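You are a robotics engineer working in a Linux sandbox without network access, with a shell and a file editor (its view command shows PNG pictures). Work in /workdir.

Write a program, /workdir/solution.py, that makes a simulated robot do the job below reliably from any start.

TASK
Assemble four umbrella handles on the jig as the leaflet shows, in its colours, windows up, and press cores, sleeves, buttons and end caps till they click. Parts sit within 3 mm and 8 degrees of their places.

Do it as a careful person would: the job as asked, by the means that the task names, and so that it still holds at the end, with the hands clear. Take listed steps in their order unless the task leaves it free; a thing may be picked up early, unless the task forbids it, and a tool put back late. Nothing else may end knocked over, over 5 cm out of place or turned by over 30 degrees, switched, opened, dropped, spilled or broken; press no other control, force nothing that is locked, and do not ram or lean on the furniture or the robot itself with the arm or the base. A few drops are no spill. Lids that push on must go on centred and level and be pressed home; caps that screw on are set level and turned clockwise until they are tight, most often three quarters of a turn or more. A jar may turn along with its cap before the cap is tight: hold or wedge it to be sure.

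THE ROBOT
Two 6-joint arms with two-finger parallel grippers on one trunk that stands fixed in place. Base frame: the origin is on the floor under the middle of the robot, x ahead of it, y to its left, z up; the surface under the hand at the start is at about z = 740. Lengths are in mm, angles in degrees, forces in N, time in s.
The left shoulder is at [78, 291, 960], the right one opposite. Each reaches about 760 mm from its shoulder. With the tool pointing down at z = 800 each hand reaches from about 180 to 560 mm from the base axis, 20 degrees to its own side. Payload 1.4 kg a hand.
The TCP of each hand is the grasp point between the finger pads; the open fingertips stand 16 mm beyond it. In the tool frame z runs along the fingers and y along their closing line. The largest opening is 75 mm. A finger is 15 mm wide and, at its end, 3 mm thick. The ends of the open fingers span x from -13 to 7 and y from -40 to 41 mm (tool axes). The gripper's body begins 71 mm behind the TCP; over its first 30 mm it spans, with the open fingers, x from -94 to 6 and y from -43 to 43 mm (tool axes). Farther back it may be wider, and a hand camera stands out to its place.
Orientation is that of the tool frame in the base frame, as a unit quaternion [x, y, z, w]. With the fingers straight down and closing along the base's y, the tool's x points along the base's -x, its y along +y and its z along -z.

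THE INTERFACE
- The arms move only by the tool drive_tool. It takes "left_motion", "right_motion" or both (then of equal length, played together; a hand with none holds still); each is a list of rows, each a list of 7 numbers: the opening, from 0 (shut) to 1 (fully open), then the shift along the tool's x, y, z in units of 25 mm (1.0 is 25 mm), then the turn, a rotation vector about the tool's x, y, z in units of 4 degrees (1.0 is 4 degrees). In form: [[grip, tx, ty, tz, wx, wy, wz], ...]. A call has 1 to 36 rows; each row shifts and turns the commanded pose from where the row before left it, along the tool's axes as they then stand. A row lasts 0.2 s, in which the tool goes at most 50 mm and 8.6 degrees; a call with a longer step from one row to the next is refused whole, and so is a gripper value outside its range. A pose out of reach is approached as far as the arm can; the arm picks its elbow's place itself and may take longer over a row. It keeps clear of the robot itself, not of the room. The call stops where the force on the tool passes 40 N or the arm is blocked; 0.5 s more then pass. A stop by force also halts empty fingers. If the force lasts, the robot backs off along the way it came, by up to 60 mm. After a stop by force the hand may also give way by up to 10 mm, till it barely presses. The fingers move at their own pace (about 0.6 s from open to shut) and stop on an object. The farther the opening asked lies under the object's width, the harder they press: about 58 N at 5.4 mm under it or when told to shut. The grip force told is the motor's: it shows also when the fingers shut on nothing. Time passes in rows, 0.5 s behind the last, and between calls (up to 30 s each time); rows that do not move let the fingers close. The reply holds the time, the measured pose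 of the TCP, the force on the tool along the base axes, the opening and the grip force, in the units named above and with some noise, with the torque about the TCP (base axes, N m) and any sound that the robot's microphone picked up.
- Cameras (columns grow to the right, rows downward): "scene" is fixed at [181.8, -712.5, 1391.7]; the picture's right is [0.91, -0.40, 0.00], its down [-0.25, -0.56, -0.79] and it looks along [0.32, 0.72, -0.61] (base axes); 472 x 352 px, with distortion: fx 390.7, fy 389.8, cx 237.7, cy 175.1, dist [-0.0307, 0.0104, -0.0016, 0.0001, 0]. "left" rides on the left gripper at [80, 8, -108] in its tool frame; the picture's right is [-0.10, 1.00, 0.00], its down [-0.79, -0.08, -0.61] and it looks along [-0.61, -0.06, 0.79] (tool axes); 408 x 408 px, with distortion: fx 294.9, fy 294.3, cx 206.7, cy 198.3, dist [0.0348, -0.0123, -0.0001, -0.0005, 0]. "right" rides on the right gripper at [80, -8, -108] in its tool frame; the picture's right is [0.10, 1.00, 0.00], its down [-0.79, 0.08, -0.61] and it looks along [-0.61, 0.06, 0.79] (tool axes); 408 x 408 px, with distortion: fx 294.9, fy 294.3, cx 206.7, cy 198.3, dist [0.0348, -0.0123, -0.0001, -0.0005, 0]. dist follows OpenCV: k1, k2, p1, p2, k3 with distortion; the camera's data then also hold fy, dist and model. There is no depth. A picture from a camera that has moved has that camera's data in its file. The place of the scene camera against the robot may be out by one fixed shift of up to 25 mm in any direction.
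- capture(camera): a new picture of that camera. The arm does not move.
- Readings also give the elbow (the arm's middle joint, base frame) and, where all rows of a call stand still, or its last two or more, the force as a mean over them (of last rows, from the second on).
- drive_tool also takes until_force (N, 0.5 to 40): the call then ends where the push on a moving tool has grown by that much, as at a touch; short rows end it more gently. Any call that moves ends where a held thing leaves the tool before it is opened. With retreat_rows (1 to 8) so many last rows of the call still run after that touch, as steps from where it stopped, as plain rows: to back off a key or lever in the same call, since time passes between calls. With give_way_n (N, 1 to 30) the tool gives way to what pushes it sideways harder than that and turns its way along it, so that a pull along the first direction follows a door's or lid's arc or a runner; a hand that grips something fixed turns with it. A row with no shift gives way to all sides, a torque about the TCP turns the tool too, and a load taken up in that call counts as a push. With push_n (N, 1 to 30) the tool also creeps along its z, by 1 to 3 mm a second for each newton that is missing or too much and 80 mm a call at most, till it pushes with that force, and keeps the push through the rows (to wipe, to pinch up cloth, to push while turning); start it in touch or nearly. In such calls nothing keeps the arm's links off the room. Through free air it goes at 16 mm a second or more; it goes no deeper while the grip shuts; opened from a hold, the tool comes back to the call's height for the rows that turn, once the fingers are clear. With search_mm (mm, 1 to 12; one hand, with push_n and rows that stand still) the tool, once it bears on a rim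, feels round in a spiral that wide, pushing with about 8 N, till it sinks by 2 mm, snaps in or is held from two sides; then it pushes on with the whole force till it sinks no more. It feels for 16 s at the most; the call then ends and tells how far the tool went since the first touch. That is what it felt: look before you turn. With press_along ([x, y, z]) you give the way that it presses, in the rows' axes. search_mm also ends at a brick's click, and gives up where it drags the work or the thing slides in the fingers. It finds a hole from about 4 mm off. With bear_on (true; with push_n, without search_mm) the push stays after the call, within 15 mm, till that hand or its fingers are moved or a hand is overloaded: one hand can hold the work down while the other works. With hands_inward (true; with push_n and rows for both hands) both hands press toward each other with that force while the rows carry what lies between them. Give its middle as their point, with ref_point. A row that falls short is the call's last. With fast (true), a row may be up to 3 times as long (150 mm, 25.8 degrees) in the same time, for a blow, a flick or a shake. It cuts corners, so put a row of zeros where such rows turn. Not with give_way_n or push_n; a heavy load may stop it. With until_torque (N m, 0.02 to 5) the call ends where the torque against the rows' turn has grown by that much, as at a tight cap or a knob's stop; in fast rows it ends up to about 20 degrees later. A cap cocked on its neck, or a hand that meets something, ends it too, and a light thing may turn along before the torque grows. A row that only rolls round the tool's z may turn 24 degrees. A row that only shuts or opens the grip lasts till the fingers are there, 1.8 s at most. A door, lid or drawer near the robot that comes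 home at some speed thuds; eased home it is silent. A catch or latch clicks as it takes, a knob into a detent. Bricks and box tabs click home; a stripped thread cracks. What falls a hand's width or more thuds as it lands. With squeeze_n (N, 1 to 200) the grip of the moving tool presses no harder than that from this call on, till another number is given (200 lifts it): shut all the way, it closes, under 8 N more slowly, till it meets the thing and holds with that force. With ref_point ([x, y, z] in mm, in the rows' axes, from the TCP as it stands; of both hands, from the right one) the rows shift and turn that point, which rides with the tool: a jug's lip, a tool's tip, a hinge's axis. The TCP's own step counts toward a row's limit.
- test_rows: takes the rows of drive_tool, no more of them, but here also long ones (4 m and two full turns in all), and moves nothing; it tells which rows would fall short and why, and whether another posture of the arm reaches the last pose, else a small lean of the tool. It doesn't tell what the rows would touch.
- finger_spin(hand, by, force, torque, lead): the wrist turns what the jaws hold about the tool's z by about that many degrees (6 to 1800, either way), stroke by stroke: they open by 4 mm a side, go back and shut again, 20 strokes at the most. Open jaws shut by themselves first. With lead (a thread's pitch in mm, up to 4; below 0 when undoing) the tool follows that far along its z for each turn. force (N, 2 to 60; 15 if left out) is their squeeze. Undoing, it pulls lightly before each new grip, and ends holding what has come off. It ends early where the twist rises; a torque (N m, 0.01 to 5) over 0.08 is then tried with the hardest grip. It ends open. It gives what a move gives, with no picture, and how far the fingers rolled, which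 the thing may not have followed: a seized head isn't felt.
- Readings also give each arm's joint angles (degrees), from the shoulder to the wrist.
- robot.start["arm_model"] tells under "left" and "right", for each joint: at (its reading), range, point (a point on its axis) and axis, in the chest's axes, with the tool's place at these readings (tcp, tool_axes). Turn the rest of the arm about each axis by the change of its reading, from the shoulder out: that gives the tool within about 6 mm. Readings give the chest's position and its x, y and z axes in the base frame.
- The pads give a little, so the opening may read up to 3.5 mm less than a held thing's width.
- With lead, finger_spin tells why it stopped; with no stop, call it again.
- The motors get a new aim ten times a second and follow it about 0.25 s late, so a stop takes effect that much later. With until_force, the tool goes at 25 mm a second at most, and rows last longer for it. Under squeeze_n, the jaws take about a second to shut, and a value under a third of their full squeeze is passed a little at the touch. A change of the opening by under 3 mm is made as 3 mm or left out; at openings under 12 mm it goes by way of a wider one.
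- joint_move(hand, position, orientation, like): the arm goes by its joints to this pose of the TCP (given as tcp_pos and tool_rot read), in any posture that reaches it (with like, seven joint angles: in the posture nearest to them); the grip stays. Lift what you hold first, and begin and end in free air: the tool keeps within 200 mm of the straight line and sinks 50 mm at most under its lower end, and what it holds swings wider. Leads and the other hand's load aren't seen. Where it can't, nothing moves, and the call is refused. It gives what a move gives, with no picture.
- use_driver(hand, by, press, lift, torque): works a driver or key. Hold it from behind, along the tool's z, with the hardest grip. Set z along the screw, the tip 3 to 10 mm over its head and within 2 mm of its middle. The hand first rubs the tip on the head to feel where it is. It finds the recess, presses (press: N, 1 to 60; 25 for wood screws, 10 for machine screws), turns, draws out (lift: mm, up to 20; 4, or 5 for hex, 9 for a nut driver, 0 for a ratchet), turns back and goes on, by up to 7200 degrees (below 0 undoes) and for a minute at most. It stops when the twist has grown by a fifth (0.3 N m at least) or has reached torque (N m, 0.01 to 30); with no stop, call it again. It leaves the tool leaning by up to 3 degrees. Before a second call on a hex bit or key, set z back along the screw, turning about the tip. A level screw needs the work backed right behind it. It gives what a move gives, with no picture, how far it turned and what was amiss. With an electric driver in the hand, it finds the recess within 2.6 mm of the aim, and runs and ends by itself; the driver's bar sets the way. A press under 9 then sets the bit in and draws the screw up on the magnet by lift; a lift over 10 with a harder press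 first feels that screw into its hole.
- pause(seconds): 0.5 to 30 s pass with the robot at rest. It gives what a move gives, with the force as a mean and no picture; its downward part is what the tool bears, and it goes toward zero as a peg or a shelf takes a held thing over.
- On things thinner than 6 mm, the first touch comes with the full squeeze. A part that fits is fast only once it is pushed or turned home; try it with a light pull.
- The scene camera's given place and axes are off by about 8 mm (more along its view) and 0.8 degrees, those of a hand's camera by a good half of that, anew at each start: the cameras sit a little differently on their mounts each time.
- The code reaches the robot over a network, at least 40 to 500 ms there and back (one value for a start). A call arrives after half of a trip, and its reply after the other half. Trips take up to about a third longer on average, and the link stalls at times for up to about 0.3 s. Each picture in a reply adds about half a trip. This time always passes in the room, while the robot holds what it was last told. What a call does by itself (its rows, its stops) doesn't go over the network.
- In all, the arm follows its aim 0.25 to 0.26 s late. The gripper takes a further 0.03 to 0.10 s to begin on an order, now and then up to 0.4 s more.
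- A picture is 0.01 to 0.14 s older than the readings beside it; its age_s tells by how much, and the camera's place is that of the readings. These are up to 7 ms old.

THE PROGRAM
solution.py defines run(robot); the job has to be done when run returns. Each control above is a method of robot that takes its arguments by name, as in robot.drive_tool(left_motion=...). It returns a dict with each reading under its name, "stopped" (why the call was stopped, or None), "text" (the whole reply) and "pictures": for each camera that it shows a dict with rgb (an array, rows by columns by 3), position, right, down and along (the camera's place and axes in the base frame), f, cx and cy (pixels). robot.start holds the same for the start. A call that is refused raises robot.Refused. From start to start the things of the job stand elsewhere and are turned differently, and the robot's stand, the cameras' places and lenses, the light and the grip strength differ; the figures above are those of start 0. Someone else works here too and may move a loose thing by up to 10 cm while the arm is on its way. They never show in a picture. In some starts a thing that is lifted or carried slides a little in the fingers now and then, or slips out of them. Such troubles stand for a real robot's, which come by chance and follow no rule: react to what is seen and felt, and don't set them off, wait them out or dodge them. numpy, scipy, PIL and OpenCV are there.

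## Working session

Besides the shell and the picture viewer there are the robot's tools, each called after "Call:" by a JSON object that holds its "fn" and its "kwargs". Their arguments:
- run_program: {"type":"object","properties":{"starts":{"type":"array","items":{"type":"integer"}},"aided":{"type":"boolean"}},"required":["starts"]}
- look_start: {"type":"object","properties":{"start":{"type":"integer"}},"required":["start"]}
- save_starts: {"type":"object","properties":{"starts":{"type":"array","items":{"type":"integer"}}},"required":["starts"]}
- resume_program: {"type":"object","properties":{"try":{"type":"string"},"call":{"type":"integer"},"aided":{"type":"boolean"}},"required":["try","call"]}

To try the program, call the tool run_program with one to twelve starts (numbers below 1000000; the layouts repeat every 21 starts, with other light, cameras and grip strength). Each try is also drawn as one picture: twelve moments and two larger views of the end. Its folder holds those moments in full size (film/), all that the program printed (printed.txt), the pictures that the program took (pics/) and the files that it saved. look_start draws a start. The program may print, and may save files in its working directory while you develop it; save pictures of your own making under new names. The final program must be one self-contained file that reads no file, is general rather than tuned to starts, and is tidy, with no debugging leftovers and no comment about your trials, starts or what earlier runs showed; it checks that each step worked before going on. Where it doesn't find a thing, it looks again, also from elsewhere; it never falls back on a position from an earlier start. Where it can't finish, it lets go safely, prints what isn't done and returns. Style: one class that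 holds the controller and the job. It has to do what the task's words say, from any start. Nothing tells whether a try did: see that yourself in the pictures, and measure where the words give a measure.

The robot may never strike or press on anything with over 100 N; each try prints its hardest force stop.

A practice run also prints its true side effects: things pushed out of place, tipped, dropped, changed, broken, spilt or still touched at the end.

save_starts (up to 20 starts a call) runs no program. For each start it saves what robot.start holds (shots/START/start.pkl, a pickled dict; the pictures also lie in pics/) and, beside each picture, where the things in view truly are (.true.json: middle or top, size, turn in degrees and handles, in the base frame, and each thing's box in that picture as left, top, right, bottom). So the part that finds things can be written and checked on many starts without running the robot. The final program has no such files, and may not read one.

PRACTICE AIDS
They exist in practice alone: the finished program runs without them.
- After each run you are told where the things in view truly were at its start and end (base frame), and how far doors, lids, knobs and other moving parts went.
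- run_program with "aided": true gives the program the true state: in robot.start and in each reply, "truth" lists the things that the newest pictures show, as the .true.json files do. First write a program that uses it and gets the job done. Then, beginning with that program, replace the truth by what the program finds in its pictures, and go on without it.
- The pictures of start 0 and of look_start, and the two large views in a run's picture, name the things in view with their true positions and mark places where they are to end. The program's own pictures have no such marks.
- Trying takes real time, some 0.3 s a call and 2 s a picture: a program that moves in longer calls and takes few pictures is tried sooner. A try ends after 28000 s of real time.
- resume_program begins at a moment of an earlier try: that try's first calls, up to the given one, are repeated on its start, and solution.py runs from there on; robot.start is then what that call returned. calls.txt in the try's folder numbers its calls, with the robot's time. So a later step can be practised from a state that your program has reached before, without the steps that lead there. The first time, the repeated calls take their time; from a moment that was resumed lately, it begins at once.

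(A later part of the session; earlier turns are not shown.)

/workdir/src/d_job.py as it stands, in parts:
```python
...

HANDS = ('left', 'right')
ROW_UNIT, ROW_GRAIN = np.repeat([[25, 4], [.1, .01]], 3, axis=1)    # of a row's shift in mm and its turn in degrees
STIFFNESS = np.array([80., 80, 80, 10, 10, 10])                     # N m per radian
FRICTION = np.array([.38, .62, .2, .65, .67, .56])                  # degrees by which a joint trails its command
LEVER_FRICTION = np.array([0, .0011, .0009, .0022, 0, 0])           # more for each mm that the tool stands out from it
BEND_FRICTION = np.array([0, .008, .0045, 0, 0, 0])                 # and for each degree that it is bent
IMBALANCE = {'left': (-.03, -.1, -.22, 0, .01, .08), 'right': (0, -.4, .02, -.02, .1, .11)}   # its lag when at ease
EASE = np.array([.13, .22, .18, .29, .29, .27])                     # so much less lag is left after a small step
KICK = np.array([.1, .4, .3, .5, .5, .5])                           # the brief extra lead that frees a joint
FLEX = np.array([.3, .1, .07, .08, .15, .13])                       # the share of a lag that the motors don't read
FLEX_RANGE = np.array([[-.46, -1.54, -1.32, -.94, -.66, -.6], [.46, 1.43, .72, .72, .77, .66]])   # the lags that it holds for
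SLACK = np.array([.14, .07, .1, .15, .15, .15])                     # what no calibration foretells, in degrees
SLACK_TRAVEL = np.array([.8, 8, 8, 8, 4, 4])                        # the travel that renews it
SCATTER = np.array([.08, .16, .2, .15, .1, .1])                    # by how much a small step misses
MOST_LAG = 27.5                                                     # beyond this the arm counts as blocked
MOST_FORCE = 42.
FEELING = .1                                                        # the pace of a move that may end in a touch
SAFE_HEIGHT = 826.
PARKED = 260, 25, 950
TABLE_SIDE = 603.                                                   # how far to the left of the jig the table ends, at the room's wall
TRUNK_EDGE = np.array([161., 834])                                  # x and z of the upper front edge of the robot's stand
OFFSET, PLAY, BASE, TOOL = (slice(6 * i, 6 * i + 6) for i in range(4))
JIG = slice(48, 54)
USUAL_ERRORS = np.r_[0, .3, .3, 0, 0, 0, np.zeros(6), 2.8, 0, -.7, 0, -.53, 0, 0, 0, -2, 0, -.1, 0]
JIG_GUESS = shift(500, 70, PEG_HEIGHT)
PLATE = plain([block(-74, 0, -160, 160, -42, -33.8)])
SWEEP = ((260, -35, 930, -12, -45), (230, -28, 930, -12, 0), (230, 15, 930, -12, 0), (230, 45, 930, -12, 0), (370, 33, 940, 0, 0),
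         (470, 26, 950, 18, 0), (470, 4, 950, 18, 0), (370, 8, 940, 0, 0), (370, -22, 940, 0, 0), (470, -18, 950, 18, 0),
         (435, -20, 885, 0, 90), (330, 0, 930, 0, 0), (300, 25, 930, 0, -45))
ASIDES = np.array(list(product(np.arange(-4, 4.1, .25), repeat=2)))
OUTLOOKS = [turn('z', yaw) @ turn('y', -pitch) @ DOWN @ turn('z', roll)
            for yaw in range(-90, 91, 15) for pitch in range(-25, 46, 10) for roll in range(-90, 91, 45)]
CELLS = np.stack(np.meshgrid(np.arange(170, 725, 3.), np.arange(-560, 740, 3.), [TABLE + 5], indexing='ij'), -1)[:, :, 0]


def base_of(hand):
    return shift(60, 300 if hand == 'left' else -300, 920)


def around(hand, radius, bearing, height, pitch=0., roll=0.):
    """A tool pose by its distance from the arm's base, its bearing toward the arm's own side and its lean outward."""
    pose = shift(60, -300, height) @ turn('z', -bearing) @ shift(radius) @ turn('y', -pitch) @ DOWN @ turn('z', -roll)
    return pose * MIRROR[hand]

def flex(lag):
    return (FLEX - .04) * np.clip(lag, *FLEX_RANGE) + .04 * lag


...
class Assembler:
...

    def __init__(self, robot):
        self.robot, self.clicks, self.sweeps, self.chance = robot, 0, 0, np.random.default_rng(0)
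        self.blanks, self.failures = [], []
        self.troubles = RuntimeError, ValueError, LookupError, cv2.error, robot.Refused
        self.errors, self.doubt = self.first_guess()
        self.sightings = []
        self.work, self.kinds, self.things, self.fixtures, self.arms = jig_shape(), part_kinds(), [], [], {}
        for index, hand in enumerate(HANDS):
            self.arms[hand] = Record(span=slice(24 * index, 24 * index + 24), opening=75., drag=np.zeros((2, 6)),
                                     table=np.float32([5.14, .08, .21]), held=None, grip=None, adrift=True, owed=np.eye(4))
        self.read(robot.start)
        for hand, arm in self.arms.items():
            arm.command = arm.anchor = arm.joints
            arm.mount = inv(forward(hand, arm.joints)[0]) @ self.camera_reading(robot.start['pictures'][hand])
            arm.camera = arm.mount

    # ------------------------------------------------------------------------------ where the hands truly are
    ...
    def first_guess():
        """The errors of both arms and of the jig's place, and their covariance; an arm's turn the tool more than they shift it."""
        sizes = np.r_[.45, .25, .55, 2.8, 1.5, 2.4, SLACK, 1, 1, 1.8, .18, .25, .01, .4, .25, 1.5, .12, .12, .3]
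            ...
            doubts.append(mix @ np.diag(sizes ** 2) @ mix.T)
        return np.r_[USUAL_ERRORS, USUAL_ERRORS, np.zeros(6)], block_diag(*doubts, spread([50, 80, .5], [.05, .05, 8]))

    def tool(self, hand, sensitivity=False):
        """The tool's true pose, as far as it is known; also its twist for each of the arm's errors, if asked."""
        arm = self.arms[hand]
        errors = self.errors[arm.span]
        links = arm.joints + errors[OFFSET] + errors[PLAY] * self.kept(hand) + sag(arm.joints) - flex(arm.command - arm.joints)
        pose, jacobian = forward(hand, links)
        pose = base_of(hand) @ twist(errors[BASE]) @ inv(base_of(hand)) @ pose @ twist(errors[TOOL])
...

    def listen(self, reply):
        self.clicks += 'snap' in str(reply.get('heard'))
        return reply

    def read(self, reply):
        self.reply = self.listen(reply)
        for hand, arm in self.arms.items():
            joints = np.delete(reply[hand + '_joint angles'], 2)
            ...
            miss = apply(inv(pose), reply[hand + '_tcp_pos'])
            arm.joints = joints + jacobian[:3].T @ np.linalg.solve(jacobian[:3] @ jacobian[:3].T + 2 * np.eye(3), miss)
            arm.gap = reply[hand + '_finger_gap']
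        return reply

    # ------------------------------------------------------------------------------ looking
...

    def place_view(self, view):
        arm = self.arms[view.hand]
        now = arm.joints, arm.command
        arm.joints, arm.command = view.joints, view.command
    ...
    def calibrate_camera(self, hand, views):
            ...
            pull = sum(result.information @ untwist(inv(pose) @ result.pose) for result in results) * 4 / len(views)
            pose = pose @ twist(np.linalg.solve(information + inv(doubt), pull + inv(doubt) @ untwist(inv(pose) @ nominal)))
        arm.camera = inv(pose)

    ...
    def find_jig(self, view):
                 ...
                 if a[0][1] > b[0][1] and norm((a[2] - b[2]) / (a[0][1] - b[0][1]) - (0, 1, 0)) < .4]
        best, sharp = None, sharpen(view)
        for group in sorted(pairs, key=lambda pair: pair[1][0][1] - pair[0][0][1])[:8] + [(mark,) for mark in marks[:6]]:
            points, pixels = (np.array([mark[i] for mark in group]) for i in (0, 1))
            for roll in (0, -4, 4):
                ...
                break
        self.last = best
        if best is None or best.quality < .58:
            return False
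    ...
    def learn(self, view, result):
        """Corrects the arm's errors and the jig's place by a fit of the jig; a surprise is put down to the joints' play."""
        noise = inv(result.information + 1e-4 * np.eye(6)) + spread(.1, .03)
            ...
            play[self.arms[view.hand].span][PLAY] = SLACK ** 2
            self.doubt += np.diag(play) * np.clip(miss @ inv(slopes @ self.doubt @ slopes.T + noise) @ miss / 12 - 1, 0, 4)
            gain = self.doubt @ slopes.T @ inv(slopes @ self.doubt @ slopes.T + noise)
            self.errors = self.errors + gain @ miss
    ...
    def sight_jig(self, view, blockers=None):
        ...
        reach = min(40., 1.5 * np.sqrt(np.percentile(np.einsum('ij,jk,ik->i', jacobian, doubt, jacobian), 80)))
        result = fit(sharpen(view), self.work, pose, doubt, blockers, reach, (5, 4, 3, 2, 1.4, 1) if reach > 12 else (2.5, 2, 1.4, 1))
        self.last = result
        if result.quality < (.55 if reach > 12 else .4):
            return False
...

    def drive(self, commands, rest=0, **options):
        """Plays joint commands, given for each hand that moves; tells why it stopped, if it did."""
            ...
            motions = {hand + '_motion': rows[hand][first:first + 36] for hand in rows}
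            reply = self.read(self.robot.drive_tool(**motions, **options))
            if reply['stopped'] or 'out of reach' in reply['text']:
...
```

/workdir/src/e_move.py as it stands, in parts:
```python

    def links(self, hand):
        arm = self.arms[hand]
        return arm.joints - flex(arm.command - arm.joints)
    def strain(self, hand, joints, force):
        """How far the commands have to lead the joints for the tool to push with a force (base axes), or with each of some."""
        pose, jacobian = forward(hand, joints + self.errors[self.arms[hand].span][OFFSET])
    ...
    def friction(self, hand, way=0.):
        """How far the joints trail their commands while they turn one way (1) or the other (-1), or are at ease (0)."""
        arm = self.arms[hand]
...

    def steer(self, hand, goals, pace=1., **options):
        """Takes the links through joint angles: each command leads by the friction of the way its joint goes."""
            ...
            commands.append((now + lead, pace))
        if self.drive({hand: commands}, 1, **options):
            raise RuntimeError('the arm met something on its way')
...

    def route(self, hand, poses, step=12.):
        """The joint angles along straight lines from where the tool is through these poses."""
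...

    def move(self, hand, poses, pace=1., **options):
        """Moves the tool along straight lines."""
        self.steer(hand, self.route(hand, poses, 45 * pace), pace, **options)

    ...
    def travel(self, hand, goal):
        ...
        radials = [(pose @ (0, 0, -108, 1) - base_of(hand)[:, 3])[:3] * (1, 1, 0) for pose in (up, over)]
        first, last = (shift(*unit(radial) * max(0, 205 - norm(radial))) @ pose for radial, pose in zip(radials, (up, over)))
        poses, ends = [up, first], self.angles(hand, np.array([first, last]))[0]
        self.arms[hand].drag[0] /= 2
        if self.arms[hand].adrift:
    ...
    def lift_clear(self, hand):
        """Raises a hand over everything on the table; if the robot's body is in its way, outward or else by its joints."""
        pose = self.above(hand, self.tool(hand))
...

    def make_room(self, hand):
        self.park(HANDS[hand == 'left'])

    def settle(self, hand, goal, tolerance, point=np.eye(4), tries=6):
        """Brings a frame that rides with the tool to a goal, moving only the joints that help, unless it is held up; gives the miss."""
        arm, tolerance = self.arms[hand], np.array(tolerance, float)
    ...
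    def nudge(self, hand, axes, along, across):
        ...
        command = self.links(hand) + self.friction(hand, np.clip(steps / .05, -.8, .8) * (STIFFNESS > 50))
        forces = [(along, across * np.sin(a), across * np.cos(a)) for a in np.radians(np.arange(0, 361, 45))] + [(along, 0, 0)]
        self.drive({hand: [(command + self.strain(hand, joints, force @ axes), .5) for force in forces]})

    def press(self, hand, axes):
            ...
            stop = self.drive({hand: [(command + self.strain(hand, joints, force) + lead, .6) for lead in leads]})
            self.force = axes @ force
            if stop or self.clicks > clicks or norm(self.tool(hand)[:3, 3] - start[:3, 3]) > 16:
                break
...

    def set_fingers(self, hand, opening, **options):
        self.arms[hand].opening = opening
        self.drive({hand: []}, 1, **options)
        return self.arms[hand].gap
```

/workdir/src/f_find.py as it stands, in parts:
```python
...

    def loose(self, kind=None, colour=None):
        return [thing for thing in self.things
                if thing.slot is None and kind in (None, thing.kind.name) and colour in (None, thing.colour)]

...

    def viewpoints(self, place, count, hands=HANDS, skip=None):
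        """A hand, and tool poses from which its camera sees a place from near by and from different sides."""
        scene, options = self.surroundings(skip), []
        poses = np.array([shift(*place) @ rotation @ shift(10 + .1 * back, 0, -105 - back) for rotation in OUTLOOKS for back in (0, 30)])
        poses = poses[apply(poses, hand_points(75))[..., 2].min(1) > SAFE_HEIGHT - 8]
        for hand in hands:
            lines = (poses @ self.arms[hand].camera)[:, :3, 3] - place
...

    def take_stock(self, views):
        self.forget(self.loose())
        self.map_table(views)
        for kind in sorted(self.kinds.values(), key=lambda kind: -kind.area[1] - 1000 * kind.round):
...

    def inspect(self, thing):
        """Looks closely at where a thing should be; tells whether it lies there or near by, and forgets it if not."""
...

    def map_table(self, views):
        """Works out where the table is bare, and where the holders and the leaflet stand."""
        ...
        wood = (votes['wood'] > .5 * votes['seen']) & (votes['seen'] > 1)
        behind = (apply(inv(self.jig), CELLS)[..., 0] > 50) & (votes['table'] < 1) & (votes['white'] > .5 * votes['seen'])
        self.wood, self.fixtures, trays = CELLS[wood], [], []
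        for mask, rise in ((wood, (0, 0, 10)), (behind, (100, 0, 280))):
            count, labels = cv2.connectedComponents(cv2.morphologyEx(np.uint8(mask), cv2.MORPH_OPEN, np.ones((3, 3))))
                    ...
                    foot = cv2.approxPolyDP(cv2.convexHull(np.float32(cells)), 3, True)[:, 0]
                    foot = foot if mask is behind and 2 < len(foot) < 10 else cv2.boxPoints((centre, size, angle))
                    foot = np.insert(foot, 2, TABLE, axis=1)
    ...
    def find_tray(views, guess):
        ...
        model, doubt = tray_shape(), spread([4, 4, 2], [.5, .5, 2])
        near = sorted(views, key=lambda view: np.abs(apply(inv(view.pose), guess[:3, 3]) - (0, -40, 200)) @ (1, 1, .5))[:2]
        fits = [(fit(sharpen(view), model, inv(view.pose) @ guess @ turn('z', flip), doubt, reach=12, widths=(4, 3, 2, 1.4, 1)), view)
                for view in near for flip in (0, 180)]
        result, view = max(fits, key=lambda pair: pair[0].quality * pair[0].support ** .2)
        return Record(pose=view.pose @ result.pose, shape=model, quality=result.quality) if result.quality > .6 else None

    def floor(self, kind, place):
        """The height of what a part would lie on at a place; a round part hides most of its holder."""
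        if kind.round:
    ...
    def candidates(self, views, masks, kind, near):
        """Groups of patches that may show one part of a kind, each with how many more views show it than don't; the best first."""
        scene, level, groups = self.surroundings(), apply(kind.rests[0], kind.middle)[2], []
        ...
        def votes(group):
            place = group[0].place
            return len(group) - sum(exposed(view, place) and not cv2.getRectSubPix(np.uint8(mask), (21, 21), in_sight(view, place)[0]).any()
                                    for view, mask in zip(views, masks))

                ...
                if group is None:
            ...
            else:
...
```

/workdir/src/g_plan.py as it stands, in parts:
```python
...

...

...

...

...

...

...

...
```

```bash
cd /workdir && rm -rf src_t1 && cp -r src src_t1 && cat > tmp/t2.py <<'EOF'
import sys; sys.path.insert(0,'tmp'); from ed1 import *
f='d_job.py'
between(f,"HANDS = ","def base_of",'''HANDS = ('left', 'right')
ROW_UNIT, ROW_GRAIN = np.repeat([[25, 4], [.1, .01]], 3, axis=1)    # of a row's shift in mm and its turn in degrees
FEELING = .1                                                # the pace of a move that may end in a touch
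MOST_FORCE = 42.                                            # N
MOST_LAG = 27.5                                             # if a joint trails by more, the arm counts as blocked

# The soft joints, from the shoulder to the wrist.
STIFFNESS = np.array([80., 80, 80, 10, 10, 10])             # N m per radian
FRICTION = np.array([.38, .62, .2, .65, .67, .56])          # degrees by which a joint trails its command
LEVER_FRICTION = np.array([0, .0011, .0009, .0022, 0, 0])   # more for each mm that the tool stands out from it
BEND_FRICTION = np.array([0, .008, .0045, 0, 0, 0])         # and for each degree that it is bent
EASE = np.array([.13, .22, .18, .29, .29, .27])             # so much less lag is left after a small step
KICK = np.array([.1, .4, .3, .5, .5, .5])                   # the brief extra lead that frees a joint
SCATTER = np.array([.08, .16, .2, .15, .1, .1])             # by how much a small step misses
SLACK = np.array([.14, .07, .1, .15, .15, .15])             # the play that no calibration foretells
SLACK_TRAVEL = np.array([.8, 8, 8, 8, 4, 4])                # the travel that renews it
FLEX = np.array([.3, .1, .07, .08, .15, .13])               # the share of a small lag that the motors don't read
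SMALL_LAGS = np.array([[-.46, -1.54, -1.32, -.94, -.66, -.6], [.46, 1.43, .72, .72, .77, .66]])
LAG_AT_EASE = {'left': (-.03, -.1, -.22, 0, .01, .08), 'right': (0, -.4, .02, -.02, .1, .11)}

# The errors that are estimated: for each arm those of its joints' zeros, their play, its base and its tool;
# then that of the jig's place.
OFFSET, PLAY, BASE, TOOL = (slice(6 * i, 6 * i + 6) for i in range(4))
JIG = slice(48, 54)
USUAL_ERRORS = np.r_[0, .3, .3, 0, 0, 0, np.zeros(6), 2.8, 0, -.7, 0, -.53, 0, 0, 0, -2, 0, -.1, 0]

# The workplace.
SAFE_HEIGHT = 826.                                          # over the jig, the holders and the parts
TABLE_SIDE = 603.                                           # how far to the left of the jig the room's wall stands
TRUNK_EDGE = np.array([161., 834])                          # x and z of the upper front edge of the robot's stand
SEARCH_MIDDLE = shift(500, 70, PEG_HEIGHT)                  # round which the jig is looked for
PLATE = plain([block(-74, 0, -160, 160, -42, -33.8)])       # the jig's plate, in the jig's frame
CELLS = np.array([[(x, y, TABLE + 5) for y in range(-560, 740, 3)] for x in range(170, 725, 3)])

# Poses of the tool: at rest and for pictures of the whole table (as `around` takes them), and for close looks.
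PARKED = 260, 25, 950
SWEEP = ((260, -35, 930, -12, -45), (230, -28, 930, -12, 0), (230, 15, 930, -12, 0), (230, 45, 930, -12, 0),
         (370, 33, 940, 0, 0), (470, 26, 950, 18, 0), (470, 4, 950, 18, 0), (370, 8, 940, 0, 0), (370, -22, 940, 0, 0),
         (470, -18, 950, 18, 0), (435, -20, 885, 0, 90), (330, 0, 930, 0, 0), (300, 25, 930, 0, -45))
OUTLOOKS = [turn('z', yaw) @ turn('y', -pitch) @ DOWN @ turn('z', roll)
            for yaw in range(-90, 91, 15) for pitch in range(-25, 46, 10) for roll in range(-90, 91, 45)]
ASIDES = np.array(list(product(np.arange(-4, 4.1, .25), repeat=2)))     # where a part may go in, from its seat


''')
sub(f,"FLEX_RANGE","SMALL_LAGS"); sub(f,"JIG_GUESS","SEARCH_MIDDLE"); sub('e_move.py',"IMBALANCE","LAG_AT_EASE")
sub(f,'''    """A tool pose by its distance from the arm's base, its bearing toward the arm's own side and its lean outward."""
''','''    """A tool pose by its distance from the arm's base, its bearing toward the arm's own side and its lean outward."""
''')
sub(f,"def flex(lag):\n",'def flex(lag):\n    """How far the links trail the motors\' readings when those trail their commands by so much."""\n')
between(f,"    def __init__(","        self.read(robot.start)",'''    def __init__(self, robot):
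        self.robot = robot
        self.troubles = RuntimeError, ValueError, LookupError, cv2.error, robot.Refused
        self.chance = np.random.default_rng(0)          # varies views and places from one go to the next
        self.clicks = self.sweeps = 0                   # how many were heard, and made
        self.errors, self.doubt = self.first_guess()
        self.sightings = []                             # of the jig, till the arms are calibrated
        self.kinds = part_kinds()
        self.work = jig_shape()                         # the jig with what is on it
        self.things, self.fixtures = [], []             # the parts; the holders and what else stands about
        self.bare = self.top = self.wood = None         # the table's free cells, its outline, the holders' cells
        self.blanks, self.failures = [], []             # finds and grasps that came to nothing
        self.arms = {hand: Record(span=slice(24 * index, 24 * index + 24), opening=75., drag=np.zeros((2, 6)),
                                  table=np.float32([5.14, .08, .21]), held=None, grip=None, adrift=True, owed=np.eye(4))
                     for index, hand in enumerate(HANDS)}
''')
sub(f,"            arm.camera = arm.mount\n","            arm.camera, arm.home = arm.mount, self.tool(hand)\n")
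sub(f,'''        """The errors of both arms and of the jig's place, and their covariance; an arm's turn the tool more than they shift it."""''',
'''        """The errors before any picture, and their covariance; an arm's turn its tool more than they shift it."""''')
sub(f,'''        return np.r_[USUAL_ERRORS, USUAL_ERRORS, np.zeros(6)], block_diag(*doubts, spread([50, 80, .5], [.05, .05, 8]))
''','''        return np.r_[USUAL_ERRORS, USUAL_ERRORS, np.zeros(6)], block_diag(*doubts, spread([50, 80, .5], [.05, .05, 8]))
''')
sub(f,"    def listen(self, reply):\n",'    def listen(self, reply):\n        """Counts the click in a reply, if there is one."""\n')
sub(f,"        self.reply = self.listen(reply)\n",'        """Takes in the readings of a reply."""\n')
sub(f,'''            arm.joints = joints + jacobian[:3].T @ np.linalg.solve(jacobian[:3] @ jacobian[:3].T + 2 * np.eye(3), miss)
            arm.gap = reply[hand + '_finger_gap']
        return reply
''','''            arm.joints = joints + jacobian[:3].T @ np.linalg.solve(jacobian[:3] @ jacobian[:3].T + 2 * np.eye(3), miss)
            arm.gap = reply[hand + '_finger_gap']
        return self.listen(reply)
''')
sub(f,"    def place_view(self, view):\n",'    def place_view(self, view):\n        """Works out where a picture was taken from, and what the hand hides in it."""\n')
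sub(f,'''            pose = pose @ twist(np.linalg.solve(information + inv(doubt), pull + inv(doubt) @ untwist(inv(pose) @ nominal)))
''','''            pull += inv(doubt) @ untwist(inv(pose) @ nominal)
            pose = pose @ twist(np.linalg.solve(information + inv(doubt), pull))
''')
sub(f,'''        best, sharp = None, sharpen(view)
        for group in sorted(pairs, key=lambda pair: pair[1][0][1] - pair[0][0][1])[:8] + [(mark,) for mark in marks[:6]]:
''','''        pairs.sort(key=lambda pair: pair[1][0][1] - pair[0][0][1])
        best, sharp = None, sharpen(view)
        for group in pairs[:8] + [(mark,) for mark in marks[:6]]:
''')
sub(f,"        self.last = best\n",""); sub(f,"        self.last = result\n","")
sub(f,'''"""Corrects the arm's errors and the jig's place by a fit of the jig; a surprise is put down to the joints' play."""''','''"""Corrects the errors by a fit of the jig; a surprise is put down to the joints' play."""''')
sub(f,'''            self.doubt += np.diag(play) * np.clip(miss @ inv(slopes @ self.doubt @ slopes.T + noise) @ miss / 12 - 1, 0, 4)
''','''            surprise = miss @ inv(slopes @ self.doubt @ slopes.T + noise) @ miss
            self.doubt += np.diag(play) * np.clip(surprise / 12 - 1, 0, 4)
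''')
sub(f,'''        result = fit(sharpen(view), self.work, pose, doubt, blockers, reach, (5, 4, 3, 2, 1.4, 1) if reach > 12 else (2.5, 2, 1.4, 1))
        if result.quality < (.55 if reach > 12 else .4):
''','''        widths, least = ((5, 4, 3, 2, 1.4, 1), .55) if reach > 12 else ((2.5, 2, 1.4, 1), .4)
        result = fit(sharpen(view), self.work, pose, doubt, blockers, reach, widths)
        if result.quality < least:
''')

f='e_move.py'
sub(f,"    def links(self, hand):\n",'    # ------------------------------------------------------------------------------ moving and pushing\n\n    def links(self, hand):\n        """The angles of an arm\'s links."""\n')
sub(f,'"""How far the commands have to lead the joints for the tool to push with a force (base axes), or with each of some."""','"""How far the commands have to lead the joints for the tool to push with a force, or with each of some."""')
sub(f,'"""How far the joints trail their commands while they turn one way (1) or the other (-1), or are at ease (0)."""','"""How far the joints trail their commands as they turn one way (1) or the other (-1), or are at ease (0)."""')
sub(f,'''        arm = self.arms[hand]
        points = [hand_points(arm.gap)] + ([apply(arm.grip, solid) for solid in arm.held.kind.shape.solids] if arm.held else [])
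        return apply(pose, np.vstack(points))[:, 2].min()
''','''        """The height of the lowest point of a hand and what it holds, at a tool pose."""
        arm = self.arms[hand]
        load = [apply(arm.grip, solid) for solid in arm.held.kind.shape.solids] if arm.held else []
        return apply(pose, np.vstack([hand_points(arm.gap)] + load))[:, 2].min()
''')
sub(f,'''        first, last = (shift(*unit(radial) * max(0, 205 - norm(radial))) @ pose for radial, pose in zip(radials, (up, over)))
''','''        first, last = (shift(*unit(radial) * max(0, 205 - norm(radial))) @ pose
                       for radial, pose in zip(radials, (up, over)))
''')
sub(f,'''"""Raises a hand over everything on the table; if the robot's body is in its way, outward or else by its joints."""''','''"""Raises a hand over everything on the table; if the robot's body is in its way, outward or by its joints."""''')
sub(f,"    def make_room(self, hand):\n",'    def make_room(self, hand):\n        """Parks the other hand."""\n')
sub(f,'''"""Brings a frame that rides with the tool to a goal, moving only the joints that help, unless it is held up; gives the miss."""''','''"""Brings a frame that rides with the tool to a goal, unless it is held up; gives the miss in tolerances.

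        Each step turns only the joints that help more than they scatter.
        """''')
sub(f,'''        forces = [(along, across * np.sin(a), across * np.cos(a)) for a in np.radians(np.arange(0, 361, 45))] + [(along, 0, 0)]
''','''        angles = np.radians(np.arange(0, 361, 45))
        forces = [(along, across * np.sin(angle), across * np.cos(angle)) for angle in angles] + [(along, 0, 0)]
''')
sub(f,"            self.force = axes @ force\n","")
sub(f,'''    def set_fingers(self, hand, opening, **options):
        self.arms[hand].opening = opening
        self.drive({hand: []}, 1, **options)
''','''    def set_fingers(self, hand, opening):
        """Opens or shuts the fingers; gives the gap that they stop at."""
        self.arms[hand].opening = opening
        self.drive({hand: []}, 1)
''')
sub(f,"def steer(self, hand, goals, pace=1., **options):","def steer(self, hand, goals, pace):")
sub(f,"self.drive({hand: commands}, 1, **options)","self.drive({hand: commands}, 1)")
sub(f,"def move(self, hand, poses, pace=1., **options):","def move(self, hand, poses, pace=1.):")
sub(f,"45 * pace), pace, **options)","45 * pace), pace)")
sub(f,"def route(self, hand, poses, step=12.):","def route(self, hand, poses, step):")
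sub('d_job.py',"def drive(self, commands, rest=0, **options):","def drive(self, commands, rest=0):")
sub('d_job.py',"drive_tool(**motions, **options)","drive_tool(**motions)")

f='f_find.py'
sub(f,"    def loose(self, kind=None, colour=None):\n",'    def loose(self, kind=None, colour=None):\n        """The known parts that are not yet on the jig."""\n')
sub(f,'''        poses = np.array([shift(*place) @ rotation @ shift(10 + .1 * back, 0, -105 - back) for rotation in OUTLOOKS for back in (0, 30)])
''','''        poses = np.array([shift(*place) @ rotation @ shift(10 + .1 * back, 0, -105 - back)
                          for rotation in OUTLOOKS for back in (0, 30)])
''')
sub(f,"hands=HANDS, skip=None):\n        hand, poses",'hands=HANDS, skip=None):\n        """So many close views of a place."""\n        hand, poses')
sub(f,"    def take_stock(self, views):\n",'    def take_stock(self, views):\n        """Lists the loose parts anew from views of the whole table, the big ones first."""\n')
between(f,"    def inspect(","    def map_table(",'''    def find_again(self, thing):
        """Forgets a thing and looks closely at its place; gives the views and what is found there, or None."""
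        place = thing.pose[:3, 3]
        views = self.look_at(place, 2, skip=thing)
        for view in views:
            self.mask_wall(view, place)
        self.forget([thing])
        for fixture in self.fixtures:
            if views and len(fixture.shape.edges) and (np.abs(apply(inv(fixture.pose), place)) < (65, 145, 30)).all():
                fixture.pose = (self.find_tray(views[:1], fixture.pose) or fixture).pose
        finds = self.spot(views, thing.kind, thing.colour, 1, place)
        if views and thing.score > .6:
            quality, pose = self.agreement(thing, views)
            if quality > max([.6] + [self.agreement(found, views)[0] + .01 for found in finds]):
                return views, Record(pose=pose, score=thing.score)
        return views, finds[0] if finds else None

    def inspect(self, thing):
        """Tells whether a thing lies where it should or near by, and corrects its pose; forgets it if not."""
        for _ in range(3):
            views, found = self.find_again(thing)
            if found is None:
                continue
            pose = alike(thing.kind, found.pose, thing.pose)
            confirmed = thing.score > .42 and norm(untwist(inv(thing.pose) @ pose)) < 25
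            if thing.kind.keyed:
                on_holder = pose[2, 3] > TABLE + thing.kind.rests[0][2, 3] + 5
                pose = find_roll(thing.kind.shape, pose, views, 0 if confirmed or on_holder else 170)
            if pose[:3, 2] @ thing.pose[:3, 2] < .5:
                thing.sides = None
            thing.pose, thing.score, thing.doubt = pose, found.score, upright_doubt(pose, (3, 3, 1.7), (2, 2, 4))
            lies_flat = thing.kind.round and abs(pose[2, 0]) > .7
            for _ in range(2 if lies_flat else 0):
                thing.doubt = upright_doubt(thing.pose, 7, (10, 10, 1))
                for view in views:
                    self.locate(thing, view)
                thing.doubt = spread(2.5, 4)
            if found.score > (.42 if confirmed else .55):
                self.things.append(thing)
                return True
        self.blanks.append(thing)
        return False

''')
sub(f,'''        behind = (apply(inv(self.jig), CELLS)[..., 0] > 50) & (votes['table'] < 1) & (votes['white'] > .5 * votes['seen'])
''','''        paper = (votes['table'] < 1) & (votes['white'] > .5 * votes['seen'])
        paper &= apply(inv(self.jig), CELLS)[..., 0] > 50
''')
sub(f,"(behind, (100, 0, 280))","(paper, (100, 0, 280))"); sub(f,"mask is behind","mask is paper")
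sub(f,'''        near = sorted(views, key=lambda view: np.abs(apply(inv(view.pose), guess[:3, 3]) - (0, -40, 200)) @ (1, 1, .5))[:2]
        fits = [(fit(sharpen(view), model, inv(view.pose) @ guess @ turn('z', flip), doubt, reach=12, widths=(4, 3, 2, 1.4, 1)), view)
                for view in near for flip in (0, 180)]
        result, view = max(fits, key=lambda pair: pair[0].quality * pair[0].support ** .2)
        return Record(pose=view.pose @ result.pose, shape=model, quality=result.quality) if result.quality > .6 else None
''','''        near = sorted(views, key=lambda view: np.abs(apply(inv(view.pose), guess[:3, 3]) - (0, -40, 200)) @ (1, 1, .5))
        fits = [(fit(sharpen(view), model, inv(view.pose) @ guess @ turn('z', flip), doubt, reach=12,
                     widths=(4, 3, 2, 1.4, 1)), view) for view in near[:2] for flip in (0, 180)]
        result, view = max(fits, key=lambda pair: pair[0].quality * pair[0].support ** .2)
        if result.quality > .6:
            return Record(pose=view.pose @ result.pose, shape=model, quality=result.quality)
        return None
''')
sub(f,'''"""Groups of patches that may show one part of a kind, each with how many more views show it than don't; the best first."""''','''"""Groups of patches that may show one part, each with how many more views show it than don't; best first."""''')
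sub(f,'''            place = group[0].place
            return len(group) - sum(exposed(view, place) and not cv2.getRectSubPix(np.uint8(mask), (21, 21), in_sight(view, place)[0]).any()
                                    for view, mask in zip(views, masks))
''','''            place = group[0].place
            return len(group) - sum(not cv2.getRectSubPix(np.uint8(mask), (21, 21), in_sight(view, place)[0]).any()
                                    for view, mask in zip(views, masks) if exposed(view, place))
''')
sub(f,'''                group = next((group for group in groups if norm(group[0].place - blob.place) < 9 + np.sqrt(kind.area[1]) / 4), None)
''','''                radius = 9 + np.sqrt(kind.area[1]) / 4
                group = next((group for group in groups if norm(group[0].place - blob.place) < radius), None)
''')
between(f,'''        """Scores and poses of caps that lie flat.''','''        for score, pose, _ in finds:''','''        """Scores and poses of caps that lie flat.  They mirror the room, so they are sought by their outline."""
        rim, hole, scene, finds = ring_shape(19.6), ring_shape(9), self.surroundings(), []
        tilts = [twist((0, 0, 0, x, y, 0)) @ turn('y', 90) for x, y in ((0, 0), (16, 0), (-16, 0), (0, 16), (0, -16))]
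        places = np.array([cell + (0, 0, 12) for cell in CELLS[::12, ::12].reshape(-1, 3) if self.on_table(cell)])
        for view in map(sharpen, views):
            blockers = scene.planes @ shift(z=2.5) @ view.pose
            near = in_sight(view, places)[1] & (norm(places - view.pose[:3, 3], axis=1) < 360)
            for place, tilt in product(places[near], tilts):
                guess = inv(view.pose) @ shift(*place) @ tilt
                rough = fit(view, rim, guess, spread([6, 20, 20], [.1, 7, 7]), reach=26)
                if rough.quality > .45 and coloured(view, rough.pose, [rim.edges[:, :3]], 'white') > .4:
                    outer, inner = (fit(view, model, rough.pose, spread(.5, .5), blockers, widths=(1.4, 1))
                                    for model in (rim, hole))
                    pose = view.pose @ outer.pose @ shift(6)
                    if outer.quality > .66 and outer.support > 18 and TABLE < pose[2, 3] < TABLE + 28:
                        finds.append((outer.quality, pose, inner.quality > .4))
''')
sub(f,'''        score, pose = identify(kind, group[:3], group[0].floor, kind.rests + kind.leaning * int(group[0].floor > TABLE + 9))
''','''        floor = group[0].floor
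        score, pose = identify(kind, group[:3], floor, kind.rests + kind.leaning if floor > TABLE + 9 else kind.rests)
''')
sub(f,'''                score -= .15 * sum(blank.kind is kind and norm((blank.pose - pose)[:3, 3]) < 15 for blank in self.blanks)
''','''                score -= .15 * sum(norm((blank.pose - pose)[:3, 3]) < 15 for blank in self.blanks if blank.kind is kind)
''')

f='g_plan.py'
sub(f,"back=0.):\n",'back=0.):\n        """The pose of a part in its handle, or so far back along its way in."""\n')
sub(f,'''        """Tool poses on the way up from poses: between the fingers, away from the jig's wall, and leaning as the reach asks."""''','''        """Tool poses on the way up from poses: square to the closing line, off the jig's wall, leaning for reach."""''')
sub(f,'''        side, closing, back = np.sign(x) * ((np.abs(x) < 55) & (np.abs(y) < 180) & (z < -5)), poses[..., :3, 1], -poses[..., :3, 2]
''','''        side = np.sign(x) * ((np.abs(x) < 55) & (np.abs(y) < 180) & (z < -5))
        closing, back = poses[..., :3, 1], -poses[..., :3, 2]
''')
between(f,"        low = headroom(poses) < TABLE","    def blindness",'''        possible = (headroom(poses) >= TABLE) & (poses[..., 2, 2] < -.4) & (np.abs(poses[..., 2, 1]) < .62)
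        costs, poses = np.full(possible.shape, np.inf), poses[possible]
        backed = [self.angles(hand, pose)[1] for pose in (poses, shift(z=45) @ poses, poses @ shift(z=-50))]
        room = np.minimum(backed[0], np.maximum(backed[1] + 4, backed[2] + 2))
        camera, body, wrist = poses @ (80, 0, -108, 1), poses @ (-38, 0, -53, 1), (poses @ (-44, 0, -240, 1))[:, :2]
        forearm = wrist + 135 * unit(wrist - base_of(hand)[:2, 3])
        gaps = [norm(np.maximum(centre[:, [0, 2]] - TRUNK_EDGE, 0), axis=1) - radius
                for centre, radius in ((camera, 29), (body, 77))]
        gaps += [self.jig[1, 3] + TABLE_SIDE + 8 - y for y in (forearm[:, 1], camera[:, 1] + 45, body[:, 1] + 75)]
        gap = np.min(gaps + [norm(camera[:, :2] - base_of(hand)[:2, 3], axis=1) - 100], axis=0)
        cost = (np.maximum(14 - room, 0) / 8) ** 2 + (np.maximum(30 - gap, 0) / 10) ** 2 + (poses[:, 2, 1] / .33) ** 2
        costs[possible] = np.where((room < 1) | (gap < 8), np.inf, cost)
        return costs

    def distrust(self, poses):
        """The cost of tool poses that are like those of grasps which came to nothing."""
        misses = ((poses - failure)[:, :3] / (.4, .4, .4, 15) for failure in self.failures)
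        return sum(8 * np.exp(-(miss ** 2).sum((1, 2))) for miss in misses)

''')
sub(f,'''        return np.array([max(0, 31 - self.strongest(hand, joints, axes, .3) @ axes[0]) / 2 for joints in self.angles(hand, poses)[0]])
''','''        pushes = np.array([self.strongest(hand, joints, axes, .3) @ axes[0] for joints in self.angles(hand, poses)[0]])
        return np.maximum(0, 31 - pushes) / 2
''')
between(f,"            costs = grasps.costs + self.awkwardness(hand, poses) + self.distrust","    def in_the_way",'''            costs = grasps.costs + self.awkwardness(hand, poses) + self.distrust(poses)
            costs += self.blindness(hand, poses, start[:3, 3])
            if grasps is self.kinds['cap'].fitting:
                costs += self.weakness(hand, thing.kind, targets[0] @ grasps.poses)
            for batch in np.array_split(np.argsort(costs), len(costs) // 200 + 1):
                batch = batch[costs[batch] + np.min(extra) < limit]
                if not len(batch):
                    break
                crowding = np.array([self.crowding(hand, poses[batch], grasps.widths[batch] + play, scene)
                                     + (14 - play) / 5 for play in (14, 8)])
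                for cost, narrow, number in sorted(zip(costs[batch] + crowding.min(0), crowding.argmin(0), batch)):
                    if cost + np.min(extra) >= limit:
                        break
                    ends, width = targets @ grasps.poses[number], grasps.widths[number]
                    totals = cost + self.awkwardness(hand, ends) + extra
                    if totals.min() >= limit:
                        continue
                    rows = np.argsort(totals)[:3]
                    total = (totals[rows] + self.crowding(hand, shift(z=4) @ ends[rows], width + 8, scene)).min()
                    if total < limit:
                        limit = total - .1
                        best = Record(cost=total, hand=hand, symmetry=symmetry, start=start, width=width,
                                      grasp=grasps.poses[number], opening=width + 14 - 6 * narrow)
        return best

''')
sub(f,'''        poses = np.array([shift(*place[:2], TABLE) @ turn('z', yaw) @ rest for place in places for yaw in range(-180, 180, 15)])
''','''        poses = np.array([shift(*place[:2], TABLE) @ turn('z', yaw) @ rest
                          for place in places for yaw in range(-180, 180, 15)])
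''')
sub(f,'''                usable = np.flatnonzero((holds[:, 2, 2] < -.62) & (np.abs(holds[:, 2, 1]) < .4) & (headroom(holds) > 1.5))
''','''                steep = (holds[:, 2, 2] < -.62) & (np.abs(holds[:, 2, 1]) < .4)
                usable = np.flatnonzero(steep & (headroom(holds) > 1.5))
''')
sub(f,'''                        costs[better], tools[better], widths[better] = totals[better], starts[better], grasps.widths[number]
''','''                        costs[better], tools[better] = totals[better], starts[better]
                        widths[better] = grasps.widths[number]
''')
between(f,"    def stopovers(","        targets = np.vstack([poses @ inv(kind.rests[0])",'''    def free_places(self, thing):
        """Places on the bare table that have room for a thing."""
        scene, need = self.surroundings(thing), 26 + .45 * np.sqrt(thing.kind.area[1])
        room = 3 * cv2.distanceTransform(np.pad(self.bare, 1), cv2.DIST_L2, 3)[1:-1, 1:-1]
        ring = need * np.vstack([arc(0, radius, count=12)[:, [1, 2, 0]] for radius in (.3, .65, 1)])
        places = [place for place in CELLS[:150:9, ::9][room[:150:9, ::9] > .7 * need]
                  if place[1] < self.jig[1, 3] + TABLE_SIDE - 170 and not self.in_the_way(place, need - 15)
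                  and distance(place + ring, scene).min() > 4]
        if not places:
            raise RuntimeError('there is no room on the table')
        return places

    def stopovers(self, thing, slot):
        """Poses on the table for a thing, and the cost of going on from each: upright ones, then ones as it lies now.

        A round part that has rolled is turned back by steps, and a button that lies upside down goes on its side first.
        """
        kind, places = thing.kind, self.free_places(thing)
        seat = self.seat(kind, slot, kind.short)
        poses, onward = self.shortlist(thing, places, kind.rests[0], kind.fitting, seat[None], np.zeros(1))
''')

f='h_handle.py'
sub(f,'''"""Corrects a thing's pose by a view, unless it is hidden or half sunk in a handle; tells whether the view agrees with it."""''','''"""Corrects a thing's pose by a view, unless it is hidden or sunk in a handle; tells whether the view agrees."""''')
sub(f,'''        result = measure(sharpen(view, *thing.kind.contrast), thing.kind, thing.pose, doubt, blockers=blockers, reach=reach)
''','''        sharp = sharpen(view, *thing.kind.contrast)
        result = measure(sharp, thing.kind, thing.pose, doubt, blockers=blockers, reach=reach)
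''')
sub(f,"        return rise\n","")
sub(f,'''        result = fit(sharp, kind.shape, guess, arm.grip_doubt, widths=(2.5, 2, 1.4, 1, 1), start=inv(arm.camera) @ arm.grip)
''','''        result = fit(sharp, kind.shape, guess, arm.grip_doubt, widths=(2.5, 2, 1.4, 1, 1), start=start)
''')
sub(f,'''        kind, guess = arm.held.kind, inv(arm.camera) @ arm.first_grip
''','''        kind, guess, start = arm.held.kind, inv(arm.camera) @ arm.first_grip, inv(arm.camera) @ arm.grip
''')
between(f,"        slid = max((fit(view","        better = slid",'''        doubt = back @ slack @ back.T + arm.grip_doubt / 4
        starts = [guess @ turn('y', tilt) for tilt in ((0, -8, 8) if kind.keyed else [0])]
        fits = [fit(view, kind.shape, guess, doubt, reach=16, widths=(4, 3, 2, 1.4, 1, 1), start=start)
                for start in starts]
        slid = max(fits, key=lambda option: option.support)
        before, after = (coloured(view, option.pose, kind.patch, arm.held.colour) for option in (result, slid))
        boxes = [np.sort(project(view.lens, apply(option.pose, np.vstack(kind.shape.solids))), axis=0)[[0, -1]]
                 for option in (result, slid)]
''')
sub(f,'''        goal = poses[best[np.argmin(costs[best] + np.minimum(self.crowding(hand, shift(z=1) @ poses[best], arm.gap + 9, scene), 15))]]
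''','''        crowding = np.minimum(self.crowding(hand, shift(z=1) @ poses[best], arm.gap + 9, scene), 15)
        goal = poses[best[np.argmin(costs[best] + crowding)]]
''')
sub(f,'''"""Sets the shut fingertips on a low part that lies too close to the jig's wall or handles, and drags it along x."""''','''"""Sets the shut fingertips on a low part that lies too near the jig's wall or handles, and drags it along x."""''')
sub(f,'''        self.move(hand, [pose, shift(z=-10) @ pose, tips_on(turn('y', -10 * (length > 0)) @ pose, place + (length, 0, -12))], FEELING)
''','''        end = tips_on(turn('y', -10 * (length > 0)) @ pose, place + (length, 0, -12))
        self.move(hand, [pose, shift(z=-10) @ pose, end], FEELING)
''')
between(f,'''        """The held part touched so much sooner''',"        arm.grip_doubt = spread(.15",'''        """The held part touched so much too soon, most likely as it is farther from the camera than it looks."""
        arm = self.arms[hand]
        sight, way = unit((arm.grip - arm.camera)[:3, 3]), self.axes(arm.held.kind)[0] @ self.tool(hand)[:3, :3]
        doubt = np.outer(sight, sight) + .27 * np.eye(3)
        gain = doubt @ way / (way @ doubt @ way + .09)
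        arm.first_grip = arm.grip = shift(*np.clip(excess, -3, 3) * gain) @ arm.grip
''')
sub(f,'''"""Slides the held part on as far as it goes, a sleeve riding high over the catch; tells whether it is at its seat."""''','''"""Slides the held part on, a sleeve riding high over the catch; tells whether it got to its seat."""''')
sub(f,'''"""Takes a core or sleeve on its mate anew, with the fingers leaning more along it to spare the wrist, and presses again."""''','''"""Takes a core or sleeve anew, the fingers leaning more along it to spare the wrist, and presses again."""''')
sub(f,'''        costs = self.awkwardness(hand, tools) + self.crowding(hand, tools, arm.gap + 12, self.surroundings(arm.held)) - pitches / 5
''','''        crowding = self.crowding(hand, tools, arm.gap + 12, self.surroundings(arm.held))
        costs = self.awkwardness(hand, tools) + crowding - pitches / 5
''')
sub(f,'''        _, hand, number = min((cost, hand, number) for hand in HANDS for number, cost in enumerate(self.awkwardness(hand, poses) + grasps.costs))
''','''        _, hand, number = min((cost, hand, number) for hand in HANDS
                              for number, cost in enumerate(self.awkwardness(hand, poses) + grasps.costs))
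''')
sub(f,'''"""Looks whether a catch is in its slot; taps it down if it stands too high, and takes it out if that doesn't help."""''','''"""Looks whether a catch is in its slot; one that stands too high is tapped down, or else taken out."""''')
sub(f,'''            result = max((fit(sharp, thing.kind.shape, inv(view.pose) @ self.seat(thing.kind, slot, height), spread([.5, .7, 1.5], 2), core)
                          for height in (0, 3, 6, 9, 12)), key=lambda result: result.quality)
''','''            guesses = [inv(view.pose) @ self.seat(thing.kind, slot, height) for height in (0, 3, 6, 9, 12)]
            result = max((fit(sharp, thing.kind.shape, guess, spread([.5, .7, 1.5], 2), core) for guess in guesses),
                         key=lambda option: option.quality)
''')
sub(f,"    def note_fitted(self, thing, slot):\n",'    def note_fitted(self, thing, slot):\n        """Makes a part a piece of the work on the jig."""\n')

f='i_job.py'
between(f,'''        """Puts a thing upright on the bare''',"        elif plan is None:",'''        """Moves a thing to the bare table, unless taking it straight to the jig is easier; tells whether it did."""
        plan, targets, extra = self.plan_stopover(thing, slot)
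        if direct and (plan is None or direct.cost < plan.cost + 4 + 5 * thing.moves):
            return False
        x, y, _ = apply(inv(self.jig), thing.pose[:3, 3])
        cramped = -135 < x < 60 and abs(y) < 175 and not thing.kind.keyed and not in_handle(thing)
        if cramped and (plan is None or plan.cost > 14 and thing.kind.round or plan.cost > 26 and x > 17):
            self.drag_out(thing, 24 if x > 8 else -45)
''')
between(f,"    def recover(","    def release(",'''    def give_back(self, hand):
        """Draws the held part out of its mate and puts it down; if it is gone, notes where to look for it."""
        arm = self.arms[hand]
        thing, slot = arm.held, min(range(4), key=lambda slot: norm(self.offset(hand, slot)[1]))
        left, aside = self.offset(hand, slot)
        at_seat = -10 < left < thing.kind.clear and norm(aside) < 35
        if self.set_fingers(hand, 0) < 4:
            pose, arm.held = self.tool(hand) @ arm.grip, None
            thing.pose = pose if at_seat else fallen(pose)
            if not thing.kind.round and norm(aside) < 35:
                thing.pose = frame(pose[:3, :3], self.seat(thing.kind, slot)[:3, 3])
        else:
            way_out = self.axes(thing.kind)[0] * at_seat * (left - thing.kind.clear)
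            with suppress(RuntimeError):
                self.move(hand, [shift(*way_out) @ self.tool(hand)], .2)
            if at_seat and thing.kind.upset:
                arm.grip, thing.pose = arm.grip @ turn('z', 180), thing.pose @ turn('z', 180)
            self.put_down(hand, *self.stopovers(thing, slot)[0])
        thing.kind.upset = thing.kind.name == 'cap'

    def recover(self):
        """Empties both hands and lifts them clear."""
        for hand, arm in self.arms.items():
            if arm.held:
                self.give_back(hand)
            self.lift_clear(hand)

''')
sub(f,'''"""Repeats a step till it reports that it is done, recovering after each trouble; tells whether it got done."""''','''"""Repeats a step till it reports that it is done, recovering after each trouble; tells whether it got done."""''')
sub(f,"    def find_all(self):\n",'    def find_all(self):\n        """Surveys the table and looks closely at doubtful finds; tells whether nothing is missing."""\n')
between(f,"    def assemble(","def run(",'''    def withdraw(self):
        """Takes both hands back to where they began, high over the table."""
        for hand in HANDS:
            self.park(hand)
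        for hand, arm in self.arms.items():
            self.travel(hand, arm.home)
        return True

    def assemble(self):
        """Does each step of the leaflet for all four handles before the next, and says what is left undone."""
        self.persist(self.find_all, 5)
        slots = range(4) if self.things else []
        for kind in self.kinds.values():
            if kind.name in ('core', 'sleeve'):
                self.persist(self.clear_jig, 20)
            slots = [slot for slot in slots if self.persist(partial(self.fit_part, kind, slot), 24)]
        self.persist(self.withdraw, 3)
        missing = [f'{kind.name} of handle {slot + 1}'
                   for kind in self.kinds.values() for slot in range(4) if not self.fitted(kind, slot)]
        print('Not done: ' + ', '.join(missing) if missing else 'All four handles are assembled.')


''')
EOF
python tmp/t2.py; awk 'length>120{print FILENAME": "$0}' src/*.py; python build.py; grep -n "options" src/[d-i]*.py | head -20
```

```text
src/d_job.py:         links = arm.joints + errors[OFFSET] + errors[PLAY] * self.kept(hand) + sag(arm.joints) - flex(arm.command - arm.joints)
src/d_job.py:         reply = self.read(self.robot.joint_move(hand=hand, position=pose[:3, 3].tolist(), orientation=quaternion.tolist()))
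src/e_move.py:         steps = [(straight * size / norm(straight), rocks[:1]) for size in np.r_[4, np.arange(10, norm(straight) - 1, 4)]]
src/h_handle.py:         Neither the distance nor the tilt of a small part shows in a picture, so it is only shifted across the line of sight.
src/h_handle.py:         nose = apply(inv(self.seat(kind, slot)) @ self.tool(hand) @ arm.grip, kind.way * kind.nose) - kind.way * kind.nose
src/e_move.py:133:            options = []
src/e_move.py:137:                options.append((norm(miss - slopes @ steps) ** 2 + .4 * norm(slopes * SCATTER) ** 2, steps))
src/e_move.py:138:            self.step(hand, min(options, key=lambda option: option[0])[1])
src/f_find.py:35:        scene, options = self.surroundings(skip), []
src/f_find.py:50:            options.append((total, hand, chosen))
src/f_find.py:51:        return min(options, key=lambda option: option[0])[1:]
src/g_plan.py:171:        options = [(self.plan(thing, thing.kind.grasps, *square), *square)]
src/g_plan.py:172:        if not thing.kind.round and not (options[0][0] and options[0][0].cost < rough[1].min() + 9):
src/g_plan.py:175:            options.append((self.plan(thing, grasps, *rough), *rough))
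src/g_plan.py:176:        return min(options, key=lambda option: option[0].cost if option[0] else np.inf)
```

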